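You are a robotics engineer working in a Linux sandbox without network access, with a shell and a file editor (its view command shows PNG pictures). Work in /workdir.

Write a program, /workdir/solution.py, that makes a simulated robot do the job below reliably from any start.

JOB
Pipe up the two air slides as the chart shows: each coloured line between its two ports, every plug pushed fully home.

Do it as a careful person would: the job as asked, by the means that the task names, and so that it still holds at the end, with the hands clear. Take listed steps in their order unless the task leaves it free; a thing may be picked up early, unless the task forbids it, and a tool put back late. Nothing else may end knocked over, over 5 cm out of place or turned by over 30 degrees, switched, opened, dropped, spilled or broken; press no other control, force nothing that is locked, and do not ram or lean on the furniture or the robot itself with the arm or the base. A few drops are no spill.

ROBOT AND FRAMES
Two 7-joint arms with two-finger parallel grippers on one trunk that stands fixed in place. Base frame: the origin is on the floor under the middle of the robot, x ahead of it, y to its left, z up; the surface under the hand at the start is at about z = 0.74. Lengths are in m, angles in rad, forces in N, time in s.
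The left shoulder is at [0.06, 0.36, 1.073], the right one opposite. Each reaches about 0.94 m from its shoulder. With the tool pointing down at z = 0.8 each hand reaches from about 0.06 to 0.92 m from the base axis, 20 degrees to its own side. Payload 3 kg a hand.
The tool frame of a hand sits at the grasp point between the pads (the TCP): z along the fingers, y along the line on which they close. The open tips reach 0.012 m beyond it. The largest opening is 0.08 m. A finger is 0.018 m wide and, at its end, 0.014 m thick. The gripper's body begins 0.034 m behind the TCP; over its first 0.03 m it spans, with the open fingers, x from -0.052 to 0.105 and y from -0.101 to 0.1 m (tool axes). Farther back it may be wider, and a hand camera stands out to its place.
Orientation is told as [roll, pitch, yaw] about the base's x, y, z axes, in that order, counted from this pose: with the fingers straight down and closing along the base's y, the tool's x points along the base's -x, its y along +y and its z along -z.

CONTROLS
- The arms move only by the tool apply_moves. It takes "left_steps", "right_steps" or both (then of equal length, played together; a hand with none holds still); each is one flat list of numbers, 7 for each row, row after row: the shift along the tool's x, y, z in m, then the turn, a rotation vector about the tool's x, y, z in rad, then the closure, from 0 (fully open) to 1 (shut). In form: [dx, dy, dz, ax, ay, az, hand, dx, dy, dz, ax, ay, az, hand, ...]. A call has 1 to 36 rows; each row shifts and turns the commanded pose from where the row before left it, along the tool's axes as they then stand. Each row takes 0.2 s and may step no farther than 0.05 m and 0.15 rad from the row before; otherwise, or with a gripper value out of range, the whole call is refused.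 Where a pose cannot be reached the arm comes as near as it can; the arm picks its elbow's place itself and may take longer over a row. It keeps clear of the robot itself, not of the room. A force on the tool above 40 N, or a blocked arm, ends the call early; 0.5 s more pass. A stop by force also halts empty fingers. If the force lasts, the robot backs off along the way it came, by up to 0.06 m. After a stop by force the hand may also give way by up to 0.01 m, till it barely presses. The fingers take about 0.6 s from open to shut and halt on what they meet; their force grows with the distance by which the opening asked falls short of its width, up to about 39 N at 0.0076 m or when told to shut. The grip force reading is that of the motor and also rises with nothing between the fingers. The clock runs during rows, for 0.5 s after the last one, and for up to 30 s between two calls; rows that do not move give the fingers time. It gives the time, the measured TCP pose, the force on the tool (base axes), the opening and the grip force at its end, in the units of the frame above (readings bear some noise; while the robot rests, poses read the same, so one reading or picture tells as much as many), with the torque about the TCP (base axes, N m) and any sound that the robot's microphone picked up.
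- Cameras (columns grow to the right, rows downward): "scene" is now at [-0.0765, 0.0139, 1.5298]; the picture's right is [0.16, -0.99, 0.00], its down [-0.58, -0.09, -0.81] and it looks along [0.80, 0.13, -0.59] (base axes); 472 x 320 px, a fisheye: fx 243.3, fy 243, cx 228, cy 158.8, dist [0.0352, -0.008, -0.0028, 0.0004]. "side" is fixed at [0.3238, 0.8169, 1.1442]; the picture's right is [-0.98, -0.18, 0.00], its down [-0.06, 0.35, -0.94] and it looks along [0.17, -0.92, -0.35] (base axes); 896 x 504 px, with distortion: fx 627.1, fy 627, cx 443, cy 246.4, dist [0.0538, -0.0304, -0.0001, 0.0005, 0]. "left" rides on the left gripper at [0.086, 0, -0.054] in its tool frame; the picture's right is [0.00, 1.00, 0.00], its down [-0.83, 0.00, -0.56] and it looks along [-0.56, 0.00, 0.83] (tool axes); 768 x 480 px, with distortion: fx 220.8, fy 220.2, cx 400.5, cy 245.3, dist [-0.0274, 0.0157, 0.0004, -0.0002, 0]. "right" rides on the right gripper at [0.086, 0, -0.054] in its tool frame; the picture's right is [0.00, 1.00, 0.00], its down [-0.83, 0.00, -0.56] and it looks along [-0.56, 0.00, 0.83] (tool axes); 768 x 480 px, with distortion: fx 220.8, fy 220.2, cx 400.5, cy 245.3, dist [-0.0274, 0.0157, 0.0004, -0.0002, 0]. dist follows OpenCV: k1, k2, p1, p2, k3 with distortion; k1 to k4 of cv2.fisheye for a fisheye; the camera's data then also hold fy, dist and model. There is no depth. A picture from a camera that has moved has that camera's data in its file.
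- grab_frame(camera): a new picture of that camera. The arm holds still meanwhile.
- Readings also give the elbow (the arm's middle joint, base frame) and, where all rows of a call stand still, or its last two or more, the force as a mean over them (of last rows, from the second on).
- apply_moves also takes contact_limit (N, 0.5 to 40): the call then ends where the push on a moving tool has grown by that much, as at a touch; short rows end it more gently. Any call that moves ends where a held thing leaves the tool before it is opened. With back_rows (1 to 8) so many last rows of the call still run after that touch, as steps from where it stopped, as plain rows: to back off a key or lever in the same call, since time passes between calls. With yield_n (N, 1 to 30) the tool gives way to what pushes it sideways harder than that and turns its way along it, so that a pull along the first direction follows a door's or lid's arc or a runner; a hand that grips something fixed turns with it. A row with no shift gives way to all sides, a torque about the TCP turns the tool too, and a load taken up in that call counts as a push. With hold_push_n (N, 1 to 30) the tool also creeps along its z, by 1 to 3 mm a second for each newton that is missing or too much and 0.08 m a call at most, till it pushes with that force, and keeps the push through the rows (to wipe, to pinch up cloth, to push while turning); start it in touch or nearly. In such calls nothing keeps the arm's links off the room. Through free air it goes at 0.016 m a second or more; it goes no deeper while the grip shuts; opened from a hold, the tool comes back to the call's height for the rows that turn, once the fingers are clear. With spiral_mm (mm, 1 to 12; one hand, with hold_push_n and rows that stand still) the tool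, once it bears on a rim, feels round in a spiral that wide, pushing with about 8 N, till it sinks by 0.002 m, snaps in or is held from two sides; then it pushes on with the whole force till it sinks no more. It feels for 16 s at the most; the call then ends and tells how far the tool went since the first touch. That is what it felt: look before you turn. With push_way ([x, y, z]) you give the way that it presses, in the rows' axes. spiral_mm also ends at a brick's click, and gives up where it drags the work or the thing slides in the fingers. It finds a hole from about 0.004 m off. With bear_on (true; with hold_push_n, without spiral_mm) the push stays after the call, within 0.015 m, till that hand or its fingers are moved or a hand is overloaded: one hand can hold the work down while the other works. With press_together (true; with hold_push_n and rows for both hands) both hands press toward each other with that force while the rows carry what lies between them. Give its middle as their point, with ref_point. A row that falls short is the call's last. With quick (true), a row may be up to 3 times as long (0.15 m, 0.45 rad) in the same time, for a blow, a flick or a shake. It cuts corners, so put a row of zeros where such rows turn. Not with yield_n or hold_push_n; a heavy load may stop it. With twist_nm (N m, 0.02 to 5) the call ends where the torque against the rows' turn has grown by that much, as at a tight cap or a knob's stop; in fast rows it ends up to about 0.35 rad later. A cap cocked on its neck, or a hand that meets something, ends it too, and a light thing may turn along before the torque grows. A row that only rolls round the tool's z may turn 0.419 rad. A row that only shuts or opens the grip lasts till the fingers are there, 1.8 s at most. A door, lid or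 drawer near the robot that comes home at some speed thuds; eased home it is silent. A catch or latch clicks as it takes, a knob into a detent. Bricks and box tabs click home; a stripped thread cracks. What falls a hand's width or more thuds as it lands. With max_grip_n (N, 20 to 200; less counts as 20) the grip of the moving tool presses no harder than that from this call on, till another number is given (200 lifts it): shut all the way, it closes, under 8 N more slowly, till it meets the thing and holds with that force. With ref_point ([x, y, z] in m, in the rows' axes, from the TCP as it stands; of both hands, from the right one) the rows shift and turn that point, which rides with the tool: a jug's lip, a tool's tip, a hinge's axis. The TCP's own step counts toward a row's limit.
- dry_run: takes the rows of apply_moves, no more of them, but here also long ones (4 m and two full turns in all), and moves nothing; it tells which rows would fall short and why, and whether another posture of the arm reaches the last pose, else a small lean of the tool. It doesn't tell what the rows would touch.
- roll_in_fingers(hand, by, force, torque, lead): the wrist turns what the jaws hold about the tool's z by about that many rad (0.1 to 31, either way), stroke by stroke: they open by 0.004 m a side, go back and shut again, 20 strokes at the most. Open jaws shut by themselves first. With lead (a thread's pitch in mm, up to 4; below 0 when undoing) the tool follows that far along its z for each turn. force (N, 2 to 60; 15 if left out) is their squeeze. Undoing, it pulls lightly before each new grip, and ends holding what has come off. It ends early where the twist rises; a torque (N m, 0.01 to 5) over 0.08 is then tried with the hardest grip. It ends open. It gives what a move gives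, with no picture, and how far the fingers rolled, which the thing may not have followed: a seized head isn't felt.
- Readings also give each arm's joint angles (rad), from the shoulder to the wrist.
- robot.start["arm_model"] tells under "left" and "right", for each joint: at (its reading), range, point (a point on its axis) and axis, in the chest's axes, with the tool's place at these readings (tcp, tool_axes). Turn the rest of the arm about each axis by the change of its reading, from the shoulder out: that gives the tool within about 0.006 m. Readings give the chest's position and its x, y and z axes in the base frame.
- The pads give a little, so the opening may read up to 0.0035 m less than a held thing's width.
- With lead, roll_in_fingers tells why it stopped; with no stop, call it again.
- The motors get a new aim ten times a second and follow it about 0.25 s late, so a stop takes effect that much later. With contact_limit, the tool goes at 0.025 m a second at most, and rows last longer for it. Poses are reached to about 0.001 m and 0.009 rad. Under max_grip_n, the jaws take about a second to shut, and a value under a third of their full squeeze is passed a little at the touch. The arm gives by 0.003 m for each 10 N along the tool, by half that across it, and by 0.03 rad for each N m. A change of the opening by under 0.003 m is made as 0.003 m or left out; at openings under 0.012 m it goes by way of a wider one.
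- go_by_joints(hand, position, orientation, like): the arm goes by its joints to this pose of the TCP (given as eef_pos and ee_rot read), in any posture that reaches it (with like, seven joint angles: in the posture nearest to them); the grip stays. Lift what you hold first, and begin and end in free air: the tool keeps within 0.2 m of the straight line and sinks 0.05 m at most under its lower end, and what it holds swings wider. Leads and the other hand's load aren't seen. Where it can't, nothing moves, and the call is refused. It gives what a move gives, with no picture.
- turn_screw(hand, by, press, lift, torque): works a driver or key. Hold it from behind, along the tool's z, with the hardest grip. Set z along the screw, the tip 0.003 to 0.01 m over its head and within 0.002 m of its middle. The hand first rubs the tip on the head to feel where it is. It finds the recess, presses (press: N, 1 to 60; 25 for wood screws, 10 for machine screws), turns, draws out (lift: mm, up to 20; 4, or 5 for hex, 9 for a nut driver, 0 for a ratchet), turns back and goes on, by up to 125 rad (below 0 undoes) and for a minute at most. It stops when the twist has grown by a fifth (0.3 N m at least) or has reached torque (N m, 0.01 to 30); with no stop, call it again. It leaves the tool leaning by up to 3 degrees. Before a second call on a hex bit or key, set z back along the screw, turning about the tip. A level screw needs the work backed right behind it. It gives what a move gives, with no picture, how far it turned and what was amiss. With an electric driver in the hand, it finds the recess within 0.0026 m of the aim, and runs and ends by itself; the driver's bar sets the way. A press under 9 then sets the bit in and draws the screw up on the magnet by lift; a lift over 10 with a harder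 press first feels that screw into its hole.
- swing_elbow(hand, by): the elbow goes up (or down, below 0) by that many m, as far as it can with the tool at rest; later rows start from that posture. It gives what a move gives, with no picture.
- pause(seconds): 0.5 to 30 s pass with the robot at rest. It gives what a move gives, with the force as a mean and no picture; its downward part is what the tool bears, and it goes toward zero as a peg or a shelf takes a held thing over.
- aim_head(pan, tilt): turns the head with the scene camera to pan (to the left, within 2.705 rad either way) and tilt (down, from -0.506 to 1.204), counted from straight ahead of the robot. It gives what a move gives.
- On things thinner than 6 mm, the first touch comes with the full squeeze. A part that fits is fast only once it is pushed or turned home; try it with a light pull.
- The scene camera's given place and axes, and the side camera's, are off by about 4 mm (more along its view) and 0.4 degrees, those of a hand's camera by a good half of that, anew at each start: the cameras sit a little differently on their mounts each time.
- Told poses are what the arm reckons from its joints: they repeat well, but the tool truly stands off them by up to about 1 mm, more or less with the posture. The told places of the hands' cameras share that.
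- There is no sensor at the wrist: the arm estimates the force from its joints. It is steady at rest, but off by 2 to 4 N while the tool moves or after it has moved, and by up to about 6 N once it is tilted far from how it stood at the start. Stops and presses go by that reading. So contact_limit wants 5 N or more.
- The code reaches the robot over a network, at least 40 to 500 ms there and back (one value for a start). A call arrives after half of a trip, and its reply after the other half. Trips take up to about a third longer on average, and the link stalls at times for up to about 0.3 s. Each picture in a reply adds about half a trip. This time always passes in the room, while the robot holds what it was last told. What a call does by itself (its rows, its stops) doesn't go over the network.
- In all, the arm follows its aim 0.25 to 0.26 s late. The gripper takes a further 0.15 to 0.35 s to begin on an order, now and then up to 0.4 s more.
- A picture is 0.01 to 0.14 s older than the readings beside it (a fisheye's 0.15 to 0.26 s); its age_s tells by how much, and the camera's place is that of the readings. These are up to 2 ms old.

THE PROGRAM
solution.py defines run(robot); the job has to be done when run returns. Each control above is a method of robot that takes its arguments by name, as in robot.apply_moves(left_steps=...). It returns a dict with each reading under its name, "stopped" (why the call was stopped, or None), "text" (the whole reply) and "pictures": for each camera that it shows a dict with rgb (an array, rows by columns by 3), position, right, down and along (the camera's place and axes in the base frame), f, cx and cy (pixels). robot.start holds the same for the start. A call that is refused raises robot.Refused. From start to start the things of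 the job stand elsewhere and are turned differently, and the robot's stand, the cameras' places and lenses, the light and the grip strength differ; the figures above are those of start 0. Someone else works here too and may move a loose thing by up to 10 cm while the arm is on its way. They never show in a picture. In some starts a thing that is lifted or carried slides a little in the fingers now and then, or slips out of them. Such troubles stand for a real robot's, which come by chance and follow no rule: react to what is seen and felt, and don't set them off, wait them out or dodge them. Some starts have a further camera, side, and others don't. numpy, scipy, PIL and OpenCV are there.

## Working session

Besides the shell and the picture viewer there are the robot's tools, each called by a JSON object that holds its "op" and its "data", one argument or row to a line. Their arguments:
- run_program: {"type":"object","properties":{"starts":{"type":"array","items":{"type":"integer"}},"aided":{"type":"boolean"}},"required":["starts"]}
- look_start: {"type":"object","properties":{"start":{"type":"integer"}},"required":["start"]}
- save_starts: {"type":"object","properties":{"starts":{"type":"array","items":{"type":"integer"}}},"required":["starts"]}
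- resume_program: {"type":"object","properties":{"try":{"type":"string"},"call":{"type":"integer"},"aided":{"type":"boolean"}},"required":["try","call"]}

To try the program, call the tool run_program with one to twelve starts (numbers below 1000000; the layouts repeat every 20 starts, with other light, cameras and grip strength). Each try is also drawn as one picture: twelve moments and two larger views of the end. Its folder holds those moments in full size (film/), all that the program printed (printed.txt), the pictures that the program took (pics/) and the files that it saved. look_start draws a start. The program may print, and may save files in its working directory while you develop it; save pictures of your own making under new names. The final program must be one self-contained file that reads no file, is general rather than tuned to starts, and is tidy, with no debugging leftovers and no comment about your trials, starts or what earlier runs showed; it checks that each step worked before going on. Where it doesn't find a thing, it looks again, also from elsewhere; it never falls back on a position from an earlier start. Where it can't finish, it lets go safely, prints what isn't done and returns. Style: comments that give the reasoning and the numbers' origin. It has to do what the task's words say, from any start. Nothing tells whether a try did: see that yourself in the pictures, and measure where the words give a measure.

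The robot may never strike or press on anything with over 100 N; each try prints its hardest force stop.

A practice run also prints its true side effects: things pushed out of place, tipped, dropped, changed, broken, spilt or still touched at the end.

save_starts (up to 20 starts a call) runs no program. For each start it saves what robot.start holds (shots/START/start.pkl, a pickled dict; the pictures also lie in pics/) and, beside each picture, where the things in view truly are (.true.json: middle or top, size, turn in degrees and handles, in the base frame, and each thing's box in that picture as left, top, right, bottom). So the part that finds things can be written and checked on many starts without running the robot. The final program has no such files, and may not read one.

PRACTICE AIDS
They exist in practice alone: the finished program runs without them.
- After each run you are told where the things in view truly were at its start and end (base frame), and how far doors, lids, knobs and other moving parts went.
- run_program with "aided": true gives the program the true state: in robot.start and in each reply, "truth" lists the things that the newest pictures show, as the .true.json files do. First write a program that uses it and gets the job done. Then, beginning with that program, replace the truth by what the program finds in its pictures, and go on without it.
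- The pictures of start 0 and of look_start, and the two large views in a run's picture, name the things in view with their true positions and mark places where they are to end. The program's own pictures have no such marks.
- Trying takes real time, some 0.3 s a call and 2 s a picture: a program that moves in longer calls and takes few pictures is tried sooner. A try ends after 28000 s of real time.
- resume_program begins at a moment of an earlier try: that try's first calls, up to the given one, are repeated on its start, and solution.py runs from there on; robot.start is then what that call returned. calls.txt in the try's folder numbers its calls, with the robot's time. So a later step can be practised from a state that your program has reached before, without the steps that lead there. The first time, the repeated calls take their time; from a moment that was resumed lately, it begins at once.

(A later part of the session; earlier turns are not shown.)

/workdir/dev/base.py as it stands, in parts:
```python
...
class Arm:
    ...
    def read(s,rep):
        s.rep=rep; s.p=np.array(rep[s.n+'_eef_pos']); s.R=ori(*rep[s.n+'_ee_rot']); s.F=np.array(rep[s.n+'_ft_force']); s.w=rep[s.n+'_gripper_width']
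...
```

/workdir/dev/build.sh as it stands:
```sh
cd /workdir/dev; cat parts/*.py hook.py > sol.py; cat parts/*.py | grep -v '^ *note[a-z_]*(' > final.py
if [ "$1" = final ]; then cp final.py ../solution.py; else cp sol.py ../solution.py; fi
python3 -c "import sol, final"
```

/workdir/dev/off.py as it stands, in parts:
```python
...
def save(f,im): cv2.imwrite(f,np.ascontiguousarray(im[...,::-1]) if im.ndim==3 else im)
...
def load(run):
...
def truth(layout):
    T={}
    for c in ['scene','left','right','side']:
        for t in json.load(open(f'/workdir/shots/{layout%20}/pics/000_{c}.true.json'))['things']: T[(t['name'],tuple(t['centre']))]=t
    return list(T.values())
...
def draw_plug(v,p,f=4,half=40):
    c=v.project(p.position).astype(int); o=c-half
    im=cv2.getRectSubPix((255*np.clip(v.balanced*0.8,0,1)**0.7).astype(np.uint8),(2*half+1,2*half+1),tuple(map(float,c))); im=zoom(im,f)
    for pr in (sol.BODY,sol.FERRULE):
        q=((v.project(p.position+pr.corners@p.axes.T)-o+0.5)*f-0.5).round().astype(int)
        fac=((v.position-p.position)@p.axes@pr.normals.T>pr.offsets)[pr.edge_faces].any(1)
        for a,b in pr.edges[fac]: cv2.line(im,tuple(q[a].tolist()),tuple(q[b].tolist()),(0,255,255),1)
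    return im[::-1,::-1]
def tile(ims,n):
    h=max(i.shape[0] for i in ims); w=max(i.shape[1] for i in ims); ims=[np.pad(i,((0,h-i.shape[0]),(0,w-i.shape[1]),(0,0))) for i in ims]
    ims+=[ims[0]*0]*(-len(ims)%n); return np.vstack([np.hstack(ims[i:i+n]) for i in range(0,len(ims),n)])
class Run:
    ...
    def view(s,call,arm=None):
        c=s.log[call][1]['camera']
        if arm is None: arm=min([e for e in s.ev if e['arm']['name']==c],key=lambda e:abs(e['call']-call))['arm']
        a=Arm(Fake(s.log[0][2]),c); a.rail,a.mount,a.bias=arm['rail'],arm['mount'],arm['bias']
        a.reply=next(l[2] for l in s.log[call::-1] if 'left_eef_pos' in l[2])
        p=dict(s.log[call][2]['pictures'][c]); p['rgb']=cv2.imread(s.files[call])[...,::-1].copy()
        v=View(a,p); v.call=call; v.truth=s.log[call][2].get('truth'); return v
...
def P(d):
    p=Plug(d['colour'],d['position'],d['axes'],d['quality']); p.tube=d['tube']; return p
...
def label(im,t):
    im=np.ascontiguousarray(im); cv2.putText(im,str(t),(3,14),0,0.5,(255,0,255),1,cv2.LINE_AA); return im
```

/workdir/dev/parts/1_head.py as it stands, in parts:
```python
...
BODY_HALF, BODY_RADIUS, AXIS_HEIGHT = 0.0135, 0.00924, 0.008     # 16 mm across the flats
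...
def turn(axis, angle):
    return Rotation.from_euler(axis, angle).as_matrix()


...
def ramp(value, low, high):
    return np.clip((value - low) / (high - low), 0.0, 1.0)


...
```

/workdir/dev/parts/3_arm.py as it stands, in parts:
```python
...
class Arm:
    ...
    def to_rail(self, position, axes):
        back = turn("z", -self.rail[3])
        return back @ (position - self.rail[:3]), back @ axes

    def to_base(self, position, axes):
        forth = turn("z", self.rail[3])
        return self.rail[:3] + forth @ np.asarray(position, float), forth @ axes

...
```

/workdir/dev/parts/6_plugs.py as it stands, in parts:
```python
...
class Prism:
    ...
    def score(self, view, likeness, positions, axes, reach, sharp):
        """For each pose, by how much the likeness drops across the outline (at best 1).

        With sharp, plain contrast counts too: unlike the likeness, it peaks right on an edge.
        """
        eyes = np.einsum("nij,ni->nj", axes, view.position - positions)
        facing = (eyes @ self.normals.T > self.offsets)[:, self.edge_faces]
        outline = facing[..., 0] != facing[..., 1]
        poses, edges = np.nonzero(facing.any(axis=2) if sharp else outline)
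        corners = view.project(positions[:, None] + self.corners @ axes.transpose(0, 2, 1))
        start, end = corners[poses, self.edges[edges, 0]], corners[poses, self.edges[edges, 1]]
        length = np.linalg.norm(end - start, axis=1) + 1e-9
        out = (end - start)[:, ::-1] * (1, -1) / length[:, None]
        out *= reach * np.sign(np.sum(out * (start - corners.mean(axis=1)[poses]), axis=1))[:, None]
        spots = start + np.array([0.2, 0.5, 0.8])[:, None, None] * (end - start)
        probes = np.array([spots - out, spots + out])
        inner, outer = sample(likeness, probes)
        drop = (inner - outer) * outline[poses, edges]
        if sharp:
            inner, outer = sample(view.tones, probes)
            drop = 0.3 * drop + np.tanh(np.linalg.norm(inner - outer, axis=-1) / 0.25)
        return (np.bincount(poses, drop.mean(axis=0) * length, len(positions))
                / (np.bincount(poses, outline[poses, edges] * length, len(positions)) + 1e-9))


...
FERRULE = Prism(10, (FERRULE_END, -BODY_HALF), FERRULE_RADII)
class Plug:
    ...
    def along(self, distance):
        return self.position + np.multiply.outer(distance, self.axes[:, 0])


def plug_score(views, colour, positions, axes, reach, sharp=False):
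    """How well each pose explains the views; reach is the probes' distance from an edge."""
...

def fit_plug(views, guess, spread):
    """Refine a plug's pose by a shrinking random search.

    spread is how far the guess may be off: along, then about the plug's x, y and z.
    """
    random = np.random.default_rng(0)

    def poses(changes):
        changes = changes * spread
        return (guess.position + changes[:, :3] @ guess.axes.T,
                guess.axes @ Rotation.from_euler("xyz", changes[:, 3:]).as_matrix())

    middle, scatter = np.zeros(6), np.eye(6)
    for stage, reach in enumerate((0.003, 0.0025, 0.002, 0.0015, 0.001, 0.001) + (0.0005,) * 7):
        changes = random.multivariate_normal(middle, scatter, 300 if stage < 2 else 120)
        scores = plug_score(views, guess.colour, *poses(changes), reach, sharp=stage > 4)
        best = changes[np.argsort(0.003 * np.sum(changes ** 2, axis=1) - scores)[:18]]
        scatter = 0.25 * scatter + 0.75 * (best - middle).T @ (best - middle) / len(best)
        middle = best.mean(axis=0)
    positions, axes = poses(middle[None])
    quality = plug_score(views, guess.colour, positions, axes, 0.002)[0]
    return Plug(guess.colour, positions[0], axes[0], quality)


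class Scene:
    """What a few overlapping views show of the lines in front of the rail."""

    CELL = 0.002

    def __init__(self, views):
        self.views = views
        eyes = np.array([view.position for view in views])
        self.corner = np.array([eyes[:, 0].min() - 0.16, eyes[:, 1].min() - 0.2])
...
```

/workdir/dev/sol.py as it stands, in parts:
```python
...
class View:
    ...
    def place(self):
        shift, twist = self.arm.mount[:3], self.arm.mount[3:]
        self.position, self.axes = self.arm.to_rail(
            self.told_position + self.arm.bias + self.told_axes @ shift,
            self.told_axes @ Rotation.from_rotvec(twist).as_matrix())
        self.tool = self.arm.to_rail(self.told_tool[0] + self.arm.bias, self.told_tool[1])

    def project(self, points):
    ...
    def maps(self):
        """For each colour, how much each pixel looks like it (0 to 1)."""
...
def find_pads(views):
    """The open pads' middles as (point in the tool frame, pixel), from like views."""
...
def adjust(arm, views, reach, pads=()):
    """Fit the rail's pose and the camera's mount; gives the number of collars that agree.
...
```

View /workdir/dev/a.png

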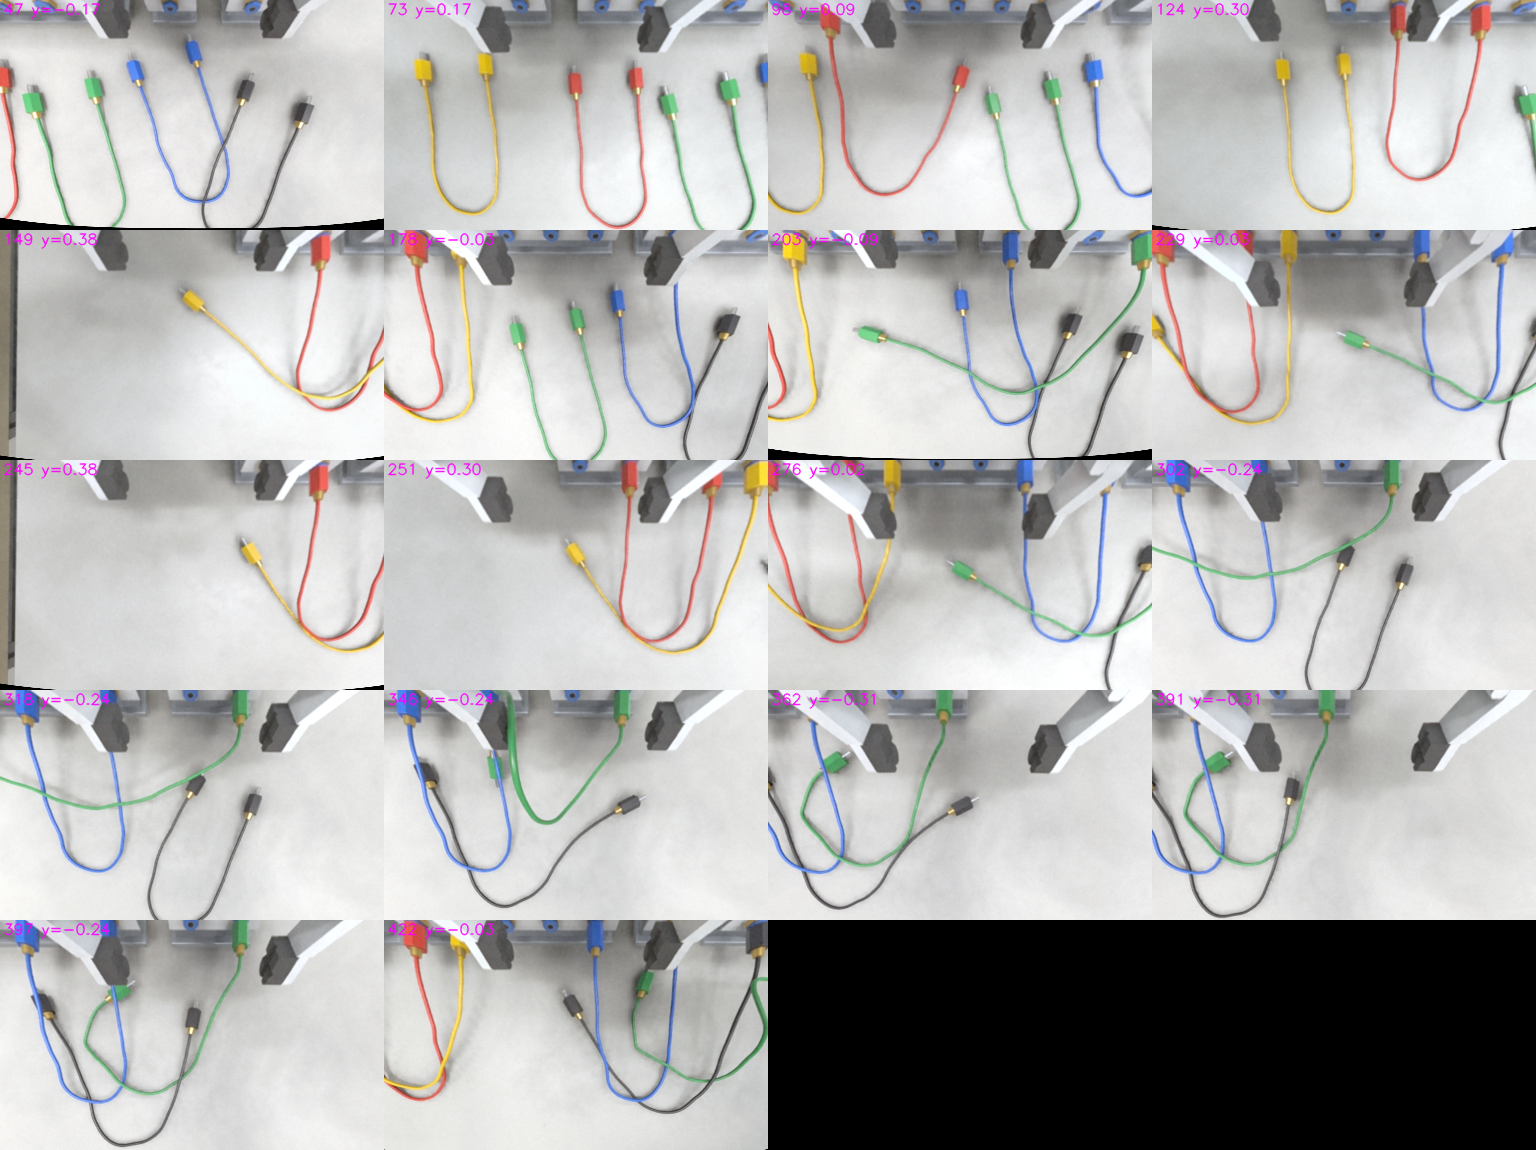

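```bash
cd /workdir/dev; cat > held.py <<'EOF'
from off import *
import sys
ims=[]
for run in sys.argv[1].split(','):
  r=Run(run)
  for e in r.ev:
    if e['kind']=='held' and (len(sys.argv)<3 or str(e['call']) in sys.argv[2:]):
        v=r.view(e['call'],e['arm']); ims.append(label(draw_plug(v,P(e['plug']),3,36),f"{run[9:]}:{e['call']} {v.opening}"))
save('a.png',tile(ims[:42],7))
EOF
python3 held.py 007_start0,007_start4
```

```text
(no output)
```

View /workdir/dev/a.png

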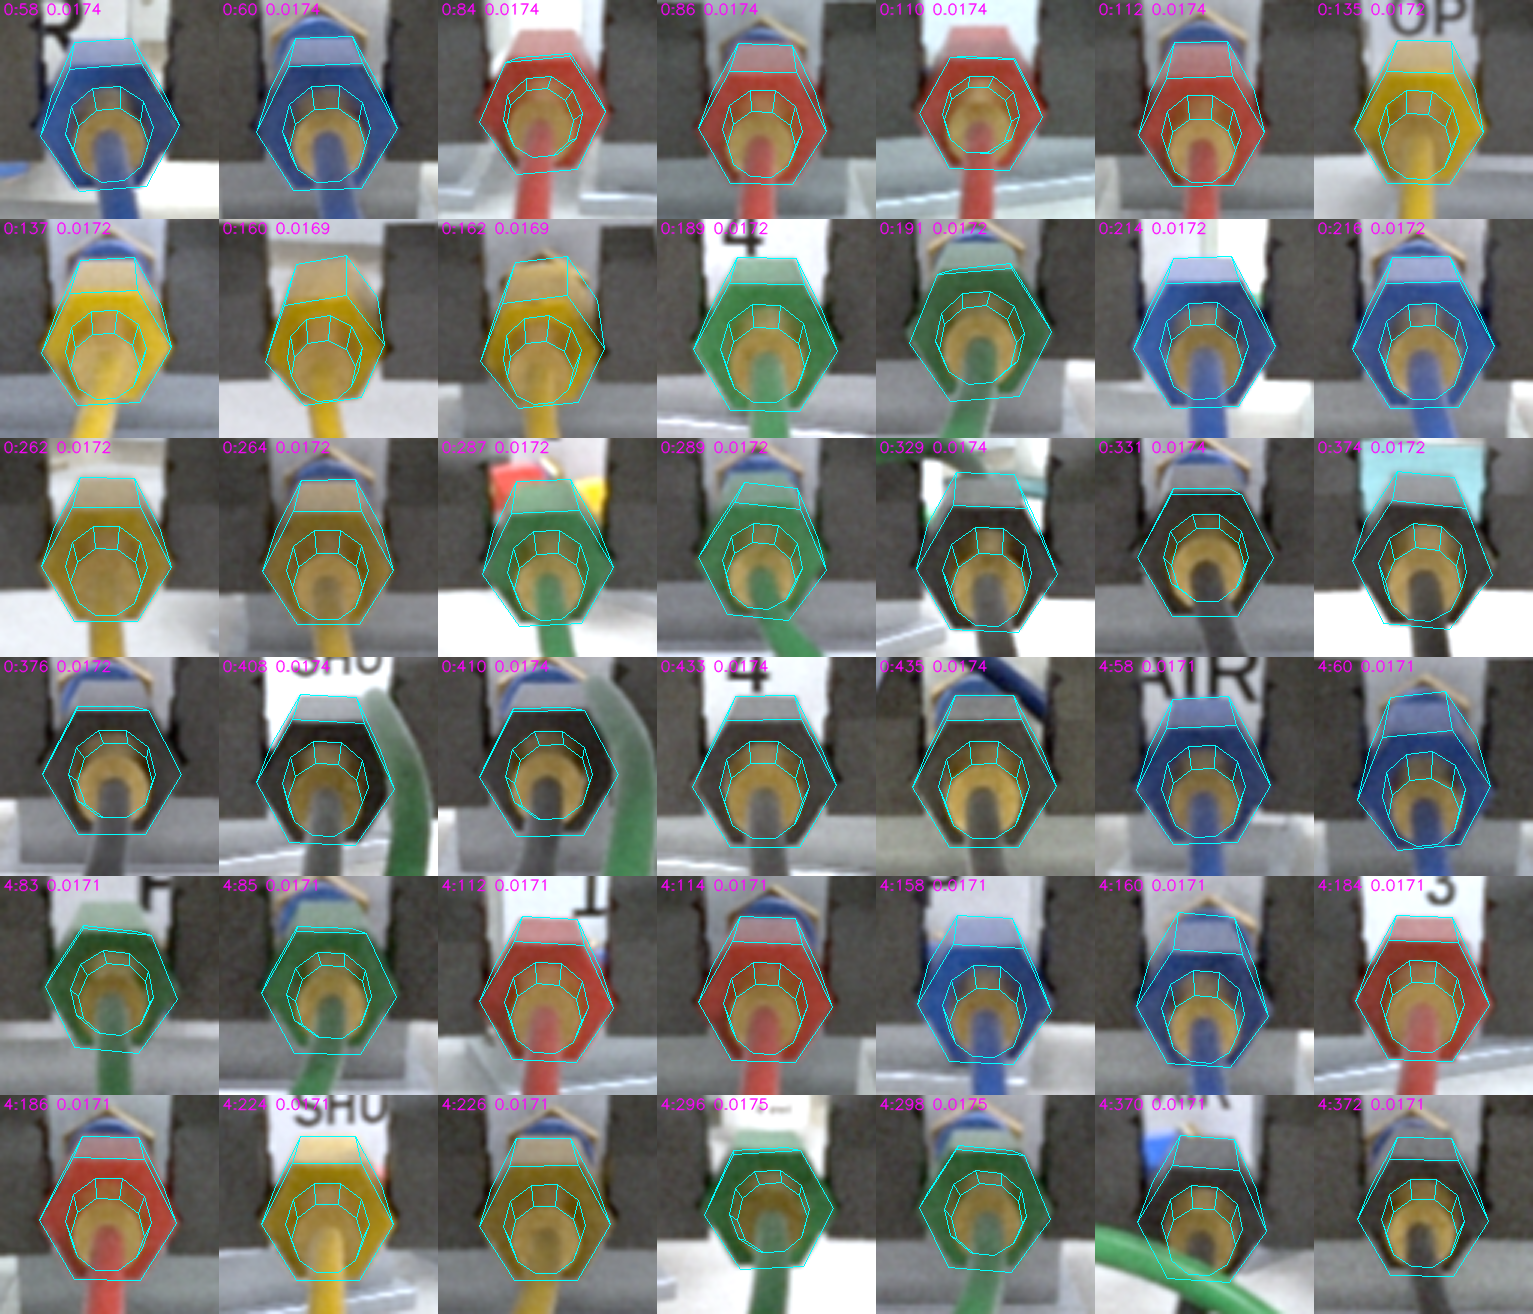

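```bash
cd /workdir/dev; python3 - <<'EOF'
p='parts/6_plugs.py'; s=open(p).read()
a=s.index("        eyes = np.einsum("); b=s.index("        corners = view.project(positions[:, None]")
s=s[:a]+'''        eyes = np.einsum("nij,ni->nj", axes, view.position - positions)
        # A face seen nearly edge-on fades out, or its two edges would both claim one contrast.
        slant = (eyes @ self.normals.T - self.offsets) / np.linalg.norm(eyes, axis=1)[:, None]
        facing = ramp(slant, 0.02, 0.08)[:, self.edge_faces]
        visible, outline = facing.max(axis=2), np.abs(facing[..., 0] - facing[..., 1])
        poses, edges = np.nonzero(visible if sharp else outline)
'''+s[b:]
s=s.replace('''            drop = 0.3 * drop + np.tanh(np.linalg.norm(inner - outer, axis=-1) / 0.25)
''','''            contrast = np.tanh(np.linalg.norm(inner - outer, axis=-1) / 0.25)
            drop = 0.3 * drop + (contrast - 0.15) * visible[poses, edges]
''')
s=s.replace('''class Scene:''','''def fit_held(view, guess):
    """Refine the pose of a plug in the fingers, which the camera sees almost from behind.

    The rear face is found first; the pitch is then tried round it step by step, because a
    search is easily led off by the glare on the top face.
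    """
    plug = fit_plug([view], guess, np.array([0.002, 0.0005, 0.002, 0.1, 0.05, 0.02]))
    flat = guess.axes @ turn("x", Rotation.from_matrix(guess.axes.T @ plug.axes).as_euler("xyz")[0])
    pitches = np.arange(-0.5, 0.51, 0.01)
    axes = Rotation.from_rotvec(np.outer(pitches, guess.axes[:, 1])).as_matrix() @ flat
    positions = plug.along(-BODY_HALF) + BODY_HALF * axes[:, :, 0]
    scores = plug_score([view], guess.colour, positions, axes, 0.0005, sharp=True)
    scores += FERRULE.score(view, view.maps["yellow"], positions, axes, 2.0, False) * FW
    best = np.argmax(scores - PW * np.abs(pitches))
    return fit_plug([view], Plug(guess.colour, positions[best], axes[best]),
                    np.array([0.0015, 0.0003, 0.0004, 0.05, 0.02, 0.015]), rough=False)


FW, PW = 0.3, 0.2


class Scene:''')
s=s.replace('def fit_plug(views, guess, spread):','def fit_plug(views, guess, spread, rough=True):')
s=s.replace('''    for stage, reach in enumerate((0.003, 0.0025, 0.002, 0.0015, 0.001, 0.001) + (0.0005,) * 7):
        changes = random.multivariate_normal(middle, scatter, 300 if stage < 2 else 120)
        scores = plug_score(views, guess.colour, *poses(changes), reach, sharp=stage > 4)
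''','''    for reach in (0.003, 0.0025, 0.002, 0.0015, 0.0011, 0.001) * rough + (0.0005,) * 7:
        changes = random.multivariate_normal(middle, scatter, 300 if reach > 0.002 else 120)
        scores = plug_score(views, guess.colour, *poses(changes), reach, sharp=reach <= 0.001)
''')
open(p,'w').write(s)
EOF
sh build.sh
cat > t12.py <<'EOF'
from off import *
import sys
D=[]
for run in sorted(glob.glob('../runs/'+sys.argv[1])):
    r=Run(run.split('/')[-1])
    for e in r.ev:
        if e['kind']=='held':
            v=r.view(e['call'],e['arm']); g=P(e['guess']); c=v.arm.to_base(g.along(0.002),np.eye(3))[0]
            t=min([t for t in v.truth if t['name']==g.colour+' plug'],key=lambda t:np.linalg.norm(c-t['centre']))
            D.append((run.split('start')[-1],v,g,t))
for FW,PW in [(0,0.2),(0.3,0.0),(0.3,0.2)]:
    sol.FW,sol.PW=FW,PW; E=[]; ims=[]
    for run,v,g,t in D:
        p=fit_held(v,g); c=v.arm.to_base(p.along(0.002),np.eye(3))[0]
        e=np.r_[(c-t['centre'])*1000,np.degrees(np.arcsin(p.axes[2,0])),np.degrees(p.yaw)-t['yaw']-90,t['tilt']-90]; E.append(e)
        if abs(e[3])>2.5 or abs(e[4])>2.5 or abs(e[5])>1: ims.append(label(draw_plug(v,p,3,36),f'{run}:{v.call} {e[3:].round()}'))
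    E=np.array(E); print(FW,PW,len(E),np.median(E,0).round(1),E.std(0).round(1),(abs(E[:,3])>2.5).sum())
save('a.png',tile(ims[:28],7))
EOF
time python3 t12.py '007*'
```

```text
0 0.2 80 [-0.1 -0.5  0.   1.1 -0.3  0. ] [1.2 1.  0.8 1.3 0.7 0.9] 12
0.3 0.0 80 [-0.1 -0.5 -0.   1.  -0.4  0. ] [1.3 1.  1.5 4.7 0.7 0.9] 17
0.3 0.2 80 [-0.1 -0.5 -0.   0.8 -0.3  0. ] [1.2 1.  0.9 2.4 0.7 0.9] 12
real	0m14.751s
user	0m13.261s
sys	0m1.608s
```

View /workdir/dev/a.png

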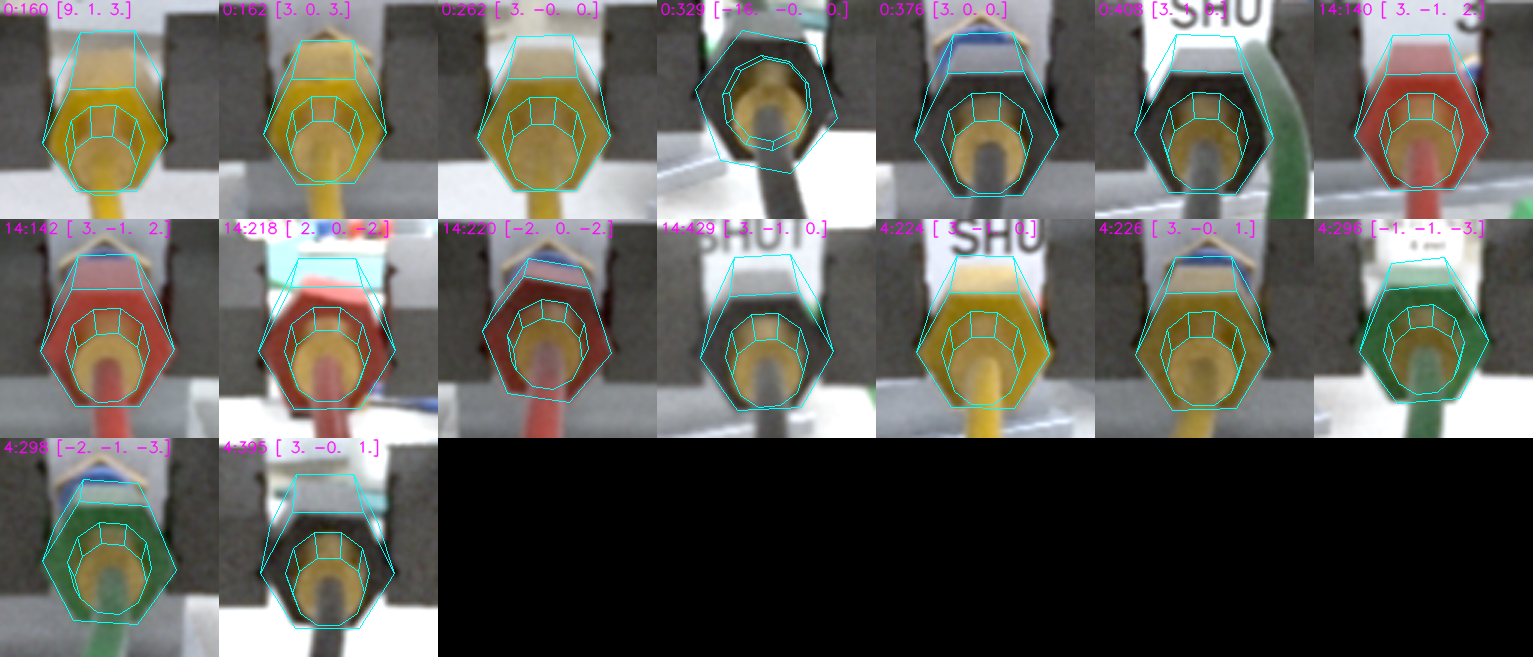

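```bash
cd /workdir/dev; cat > t13.py <<'EOF'
from off import *
S=[]
for st,o in [(0,(.6215,-.04)),(4,(.6715,-.04)),(5,(.7215,.06)),(14,(.6215,.01))]:
    r=Run(f'007_start{st}')
    for k in (2,10):
        cs=r.calls[k:k+8]; arm=dict(rail=np.r_[o,.74,0],mount=np.zeros(6),bias=np.zeros(3)); vs=[r.view(c,arm) for c in cs]
        for v in vs: v.arm=vs[0].arm
        S.append((st,o,vs))
for st,o in [(3,(0.6215,0.06)),(7,(.5715,.11)),(17,(.6215,.06))]:
    arms,V,log=load(f'006_start{st}')
    S+=[(st,o,V[2:10]),(st,o,V[12:20])]
for pm in [(0.0057,0.003),(0.0047,0.0025),(0.0047,0.0018)]:
    sol.PAD_MIDDLE=pm; E=[]; M=[]; Q=[]
    for st,o,vs in S:
        a=vs[0].arm; a.rail=np.r_[o,.74,0]; a.mount=np.zeros(6)
        for v in vs: v.place()
        pads=find_pads(vs[:4]); adjust(a,vs[4:8],0.015,pads); k=adjust(a,vs,0.006,pads); E.append((a.rail-np.r_[o,.74,0])*1000); M.append(a.mount*1000)
        for t in truth(st):
            if t['name'].endswith('plug'):
                pos,ax=a.to_rail(np.array(t['centre']),turn('z',np.radians(t['yaw']+90))); near=[v for v in vs[:4] if abs(v.position[1]-pos[1])<0.1]
                if len(near)==2:
                    p=fit_plug(near,Plug(t['name'].split()[0],pos-0.002*ax[:,0],ax),np.array((0.003, 0.002, 0.002, 0.15, 0.1, 0.15))); Q.append((p.along(0.002)-pos)*1000)
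        for v in vs:
            for k in ('maps','tones','balanced'): v.__dict__.pop(k,None)
    print(pm,np.mean(E,0).round(1),np.std(E,0).round(1),'mount',np.mean(M,0).round(1),'plug',len(Q),np.median(Q,0).round(1),np.std(Q,0).round(1))
print(np.array(E).round(1).T)
EOF
time python3 t13.py
```

```text
(0.0057, 0.003) [-2.7 -0.  -0.6  0.5] [0.8 0.8 0.3 2. ] mount [ 0.3  0.7 -0.6  4.1  0.4  0.2] plug 58 [-1.7 -0.1  0.8] [1.  0.9 1.6]
(0.0047, 0.0025) [-1.3 -0.  -0.3  0.4] [0.7 0.8 0.3 1.5] mount [ 0.3  1.   0.8 -2.4  0.6  0.2] plug 58 [ 0.3 -0.2  0. ] [0.9 0.9 1.7]
(0.0047, 0.0018) [-1.4 -0.   0.3  0.5] [0.7 0.8 0.3 1.6] mount [ 0.2  1.7  0.3 -0.3  0.7  0.1] plug 58 [ 0.3 -0.3  0.6] [1.  1.  1.7]
[[-1.7 -1.3 -1.4 -0.9 -1.3 -3.1 -1.2 -1.9  0.1 -0.6 -1.5 -1.8 -1.8 -1.3]
 [-0.2 -0.5 -0.  -0.2 -1.1  2.3  0.   0.   0.2 -0.6 -0.3  0.3 -0.6  0.4]
 [ 0.5 -0.5  0.2  0.4  0.9  0.1  0.4  0.1  0.7  0.4 -0.1  0.3 -0.   0.4]
 [ 0.3 -0.4 -0.9 -0.7  0.9  4.8 -0.4  2.1  2.6 -1.2 -0.2 -0.3 -0.4  1.3]]
real	0m29.925s
user	0m28.449s
sys	0m1.228s
```

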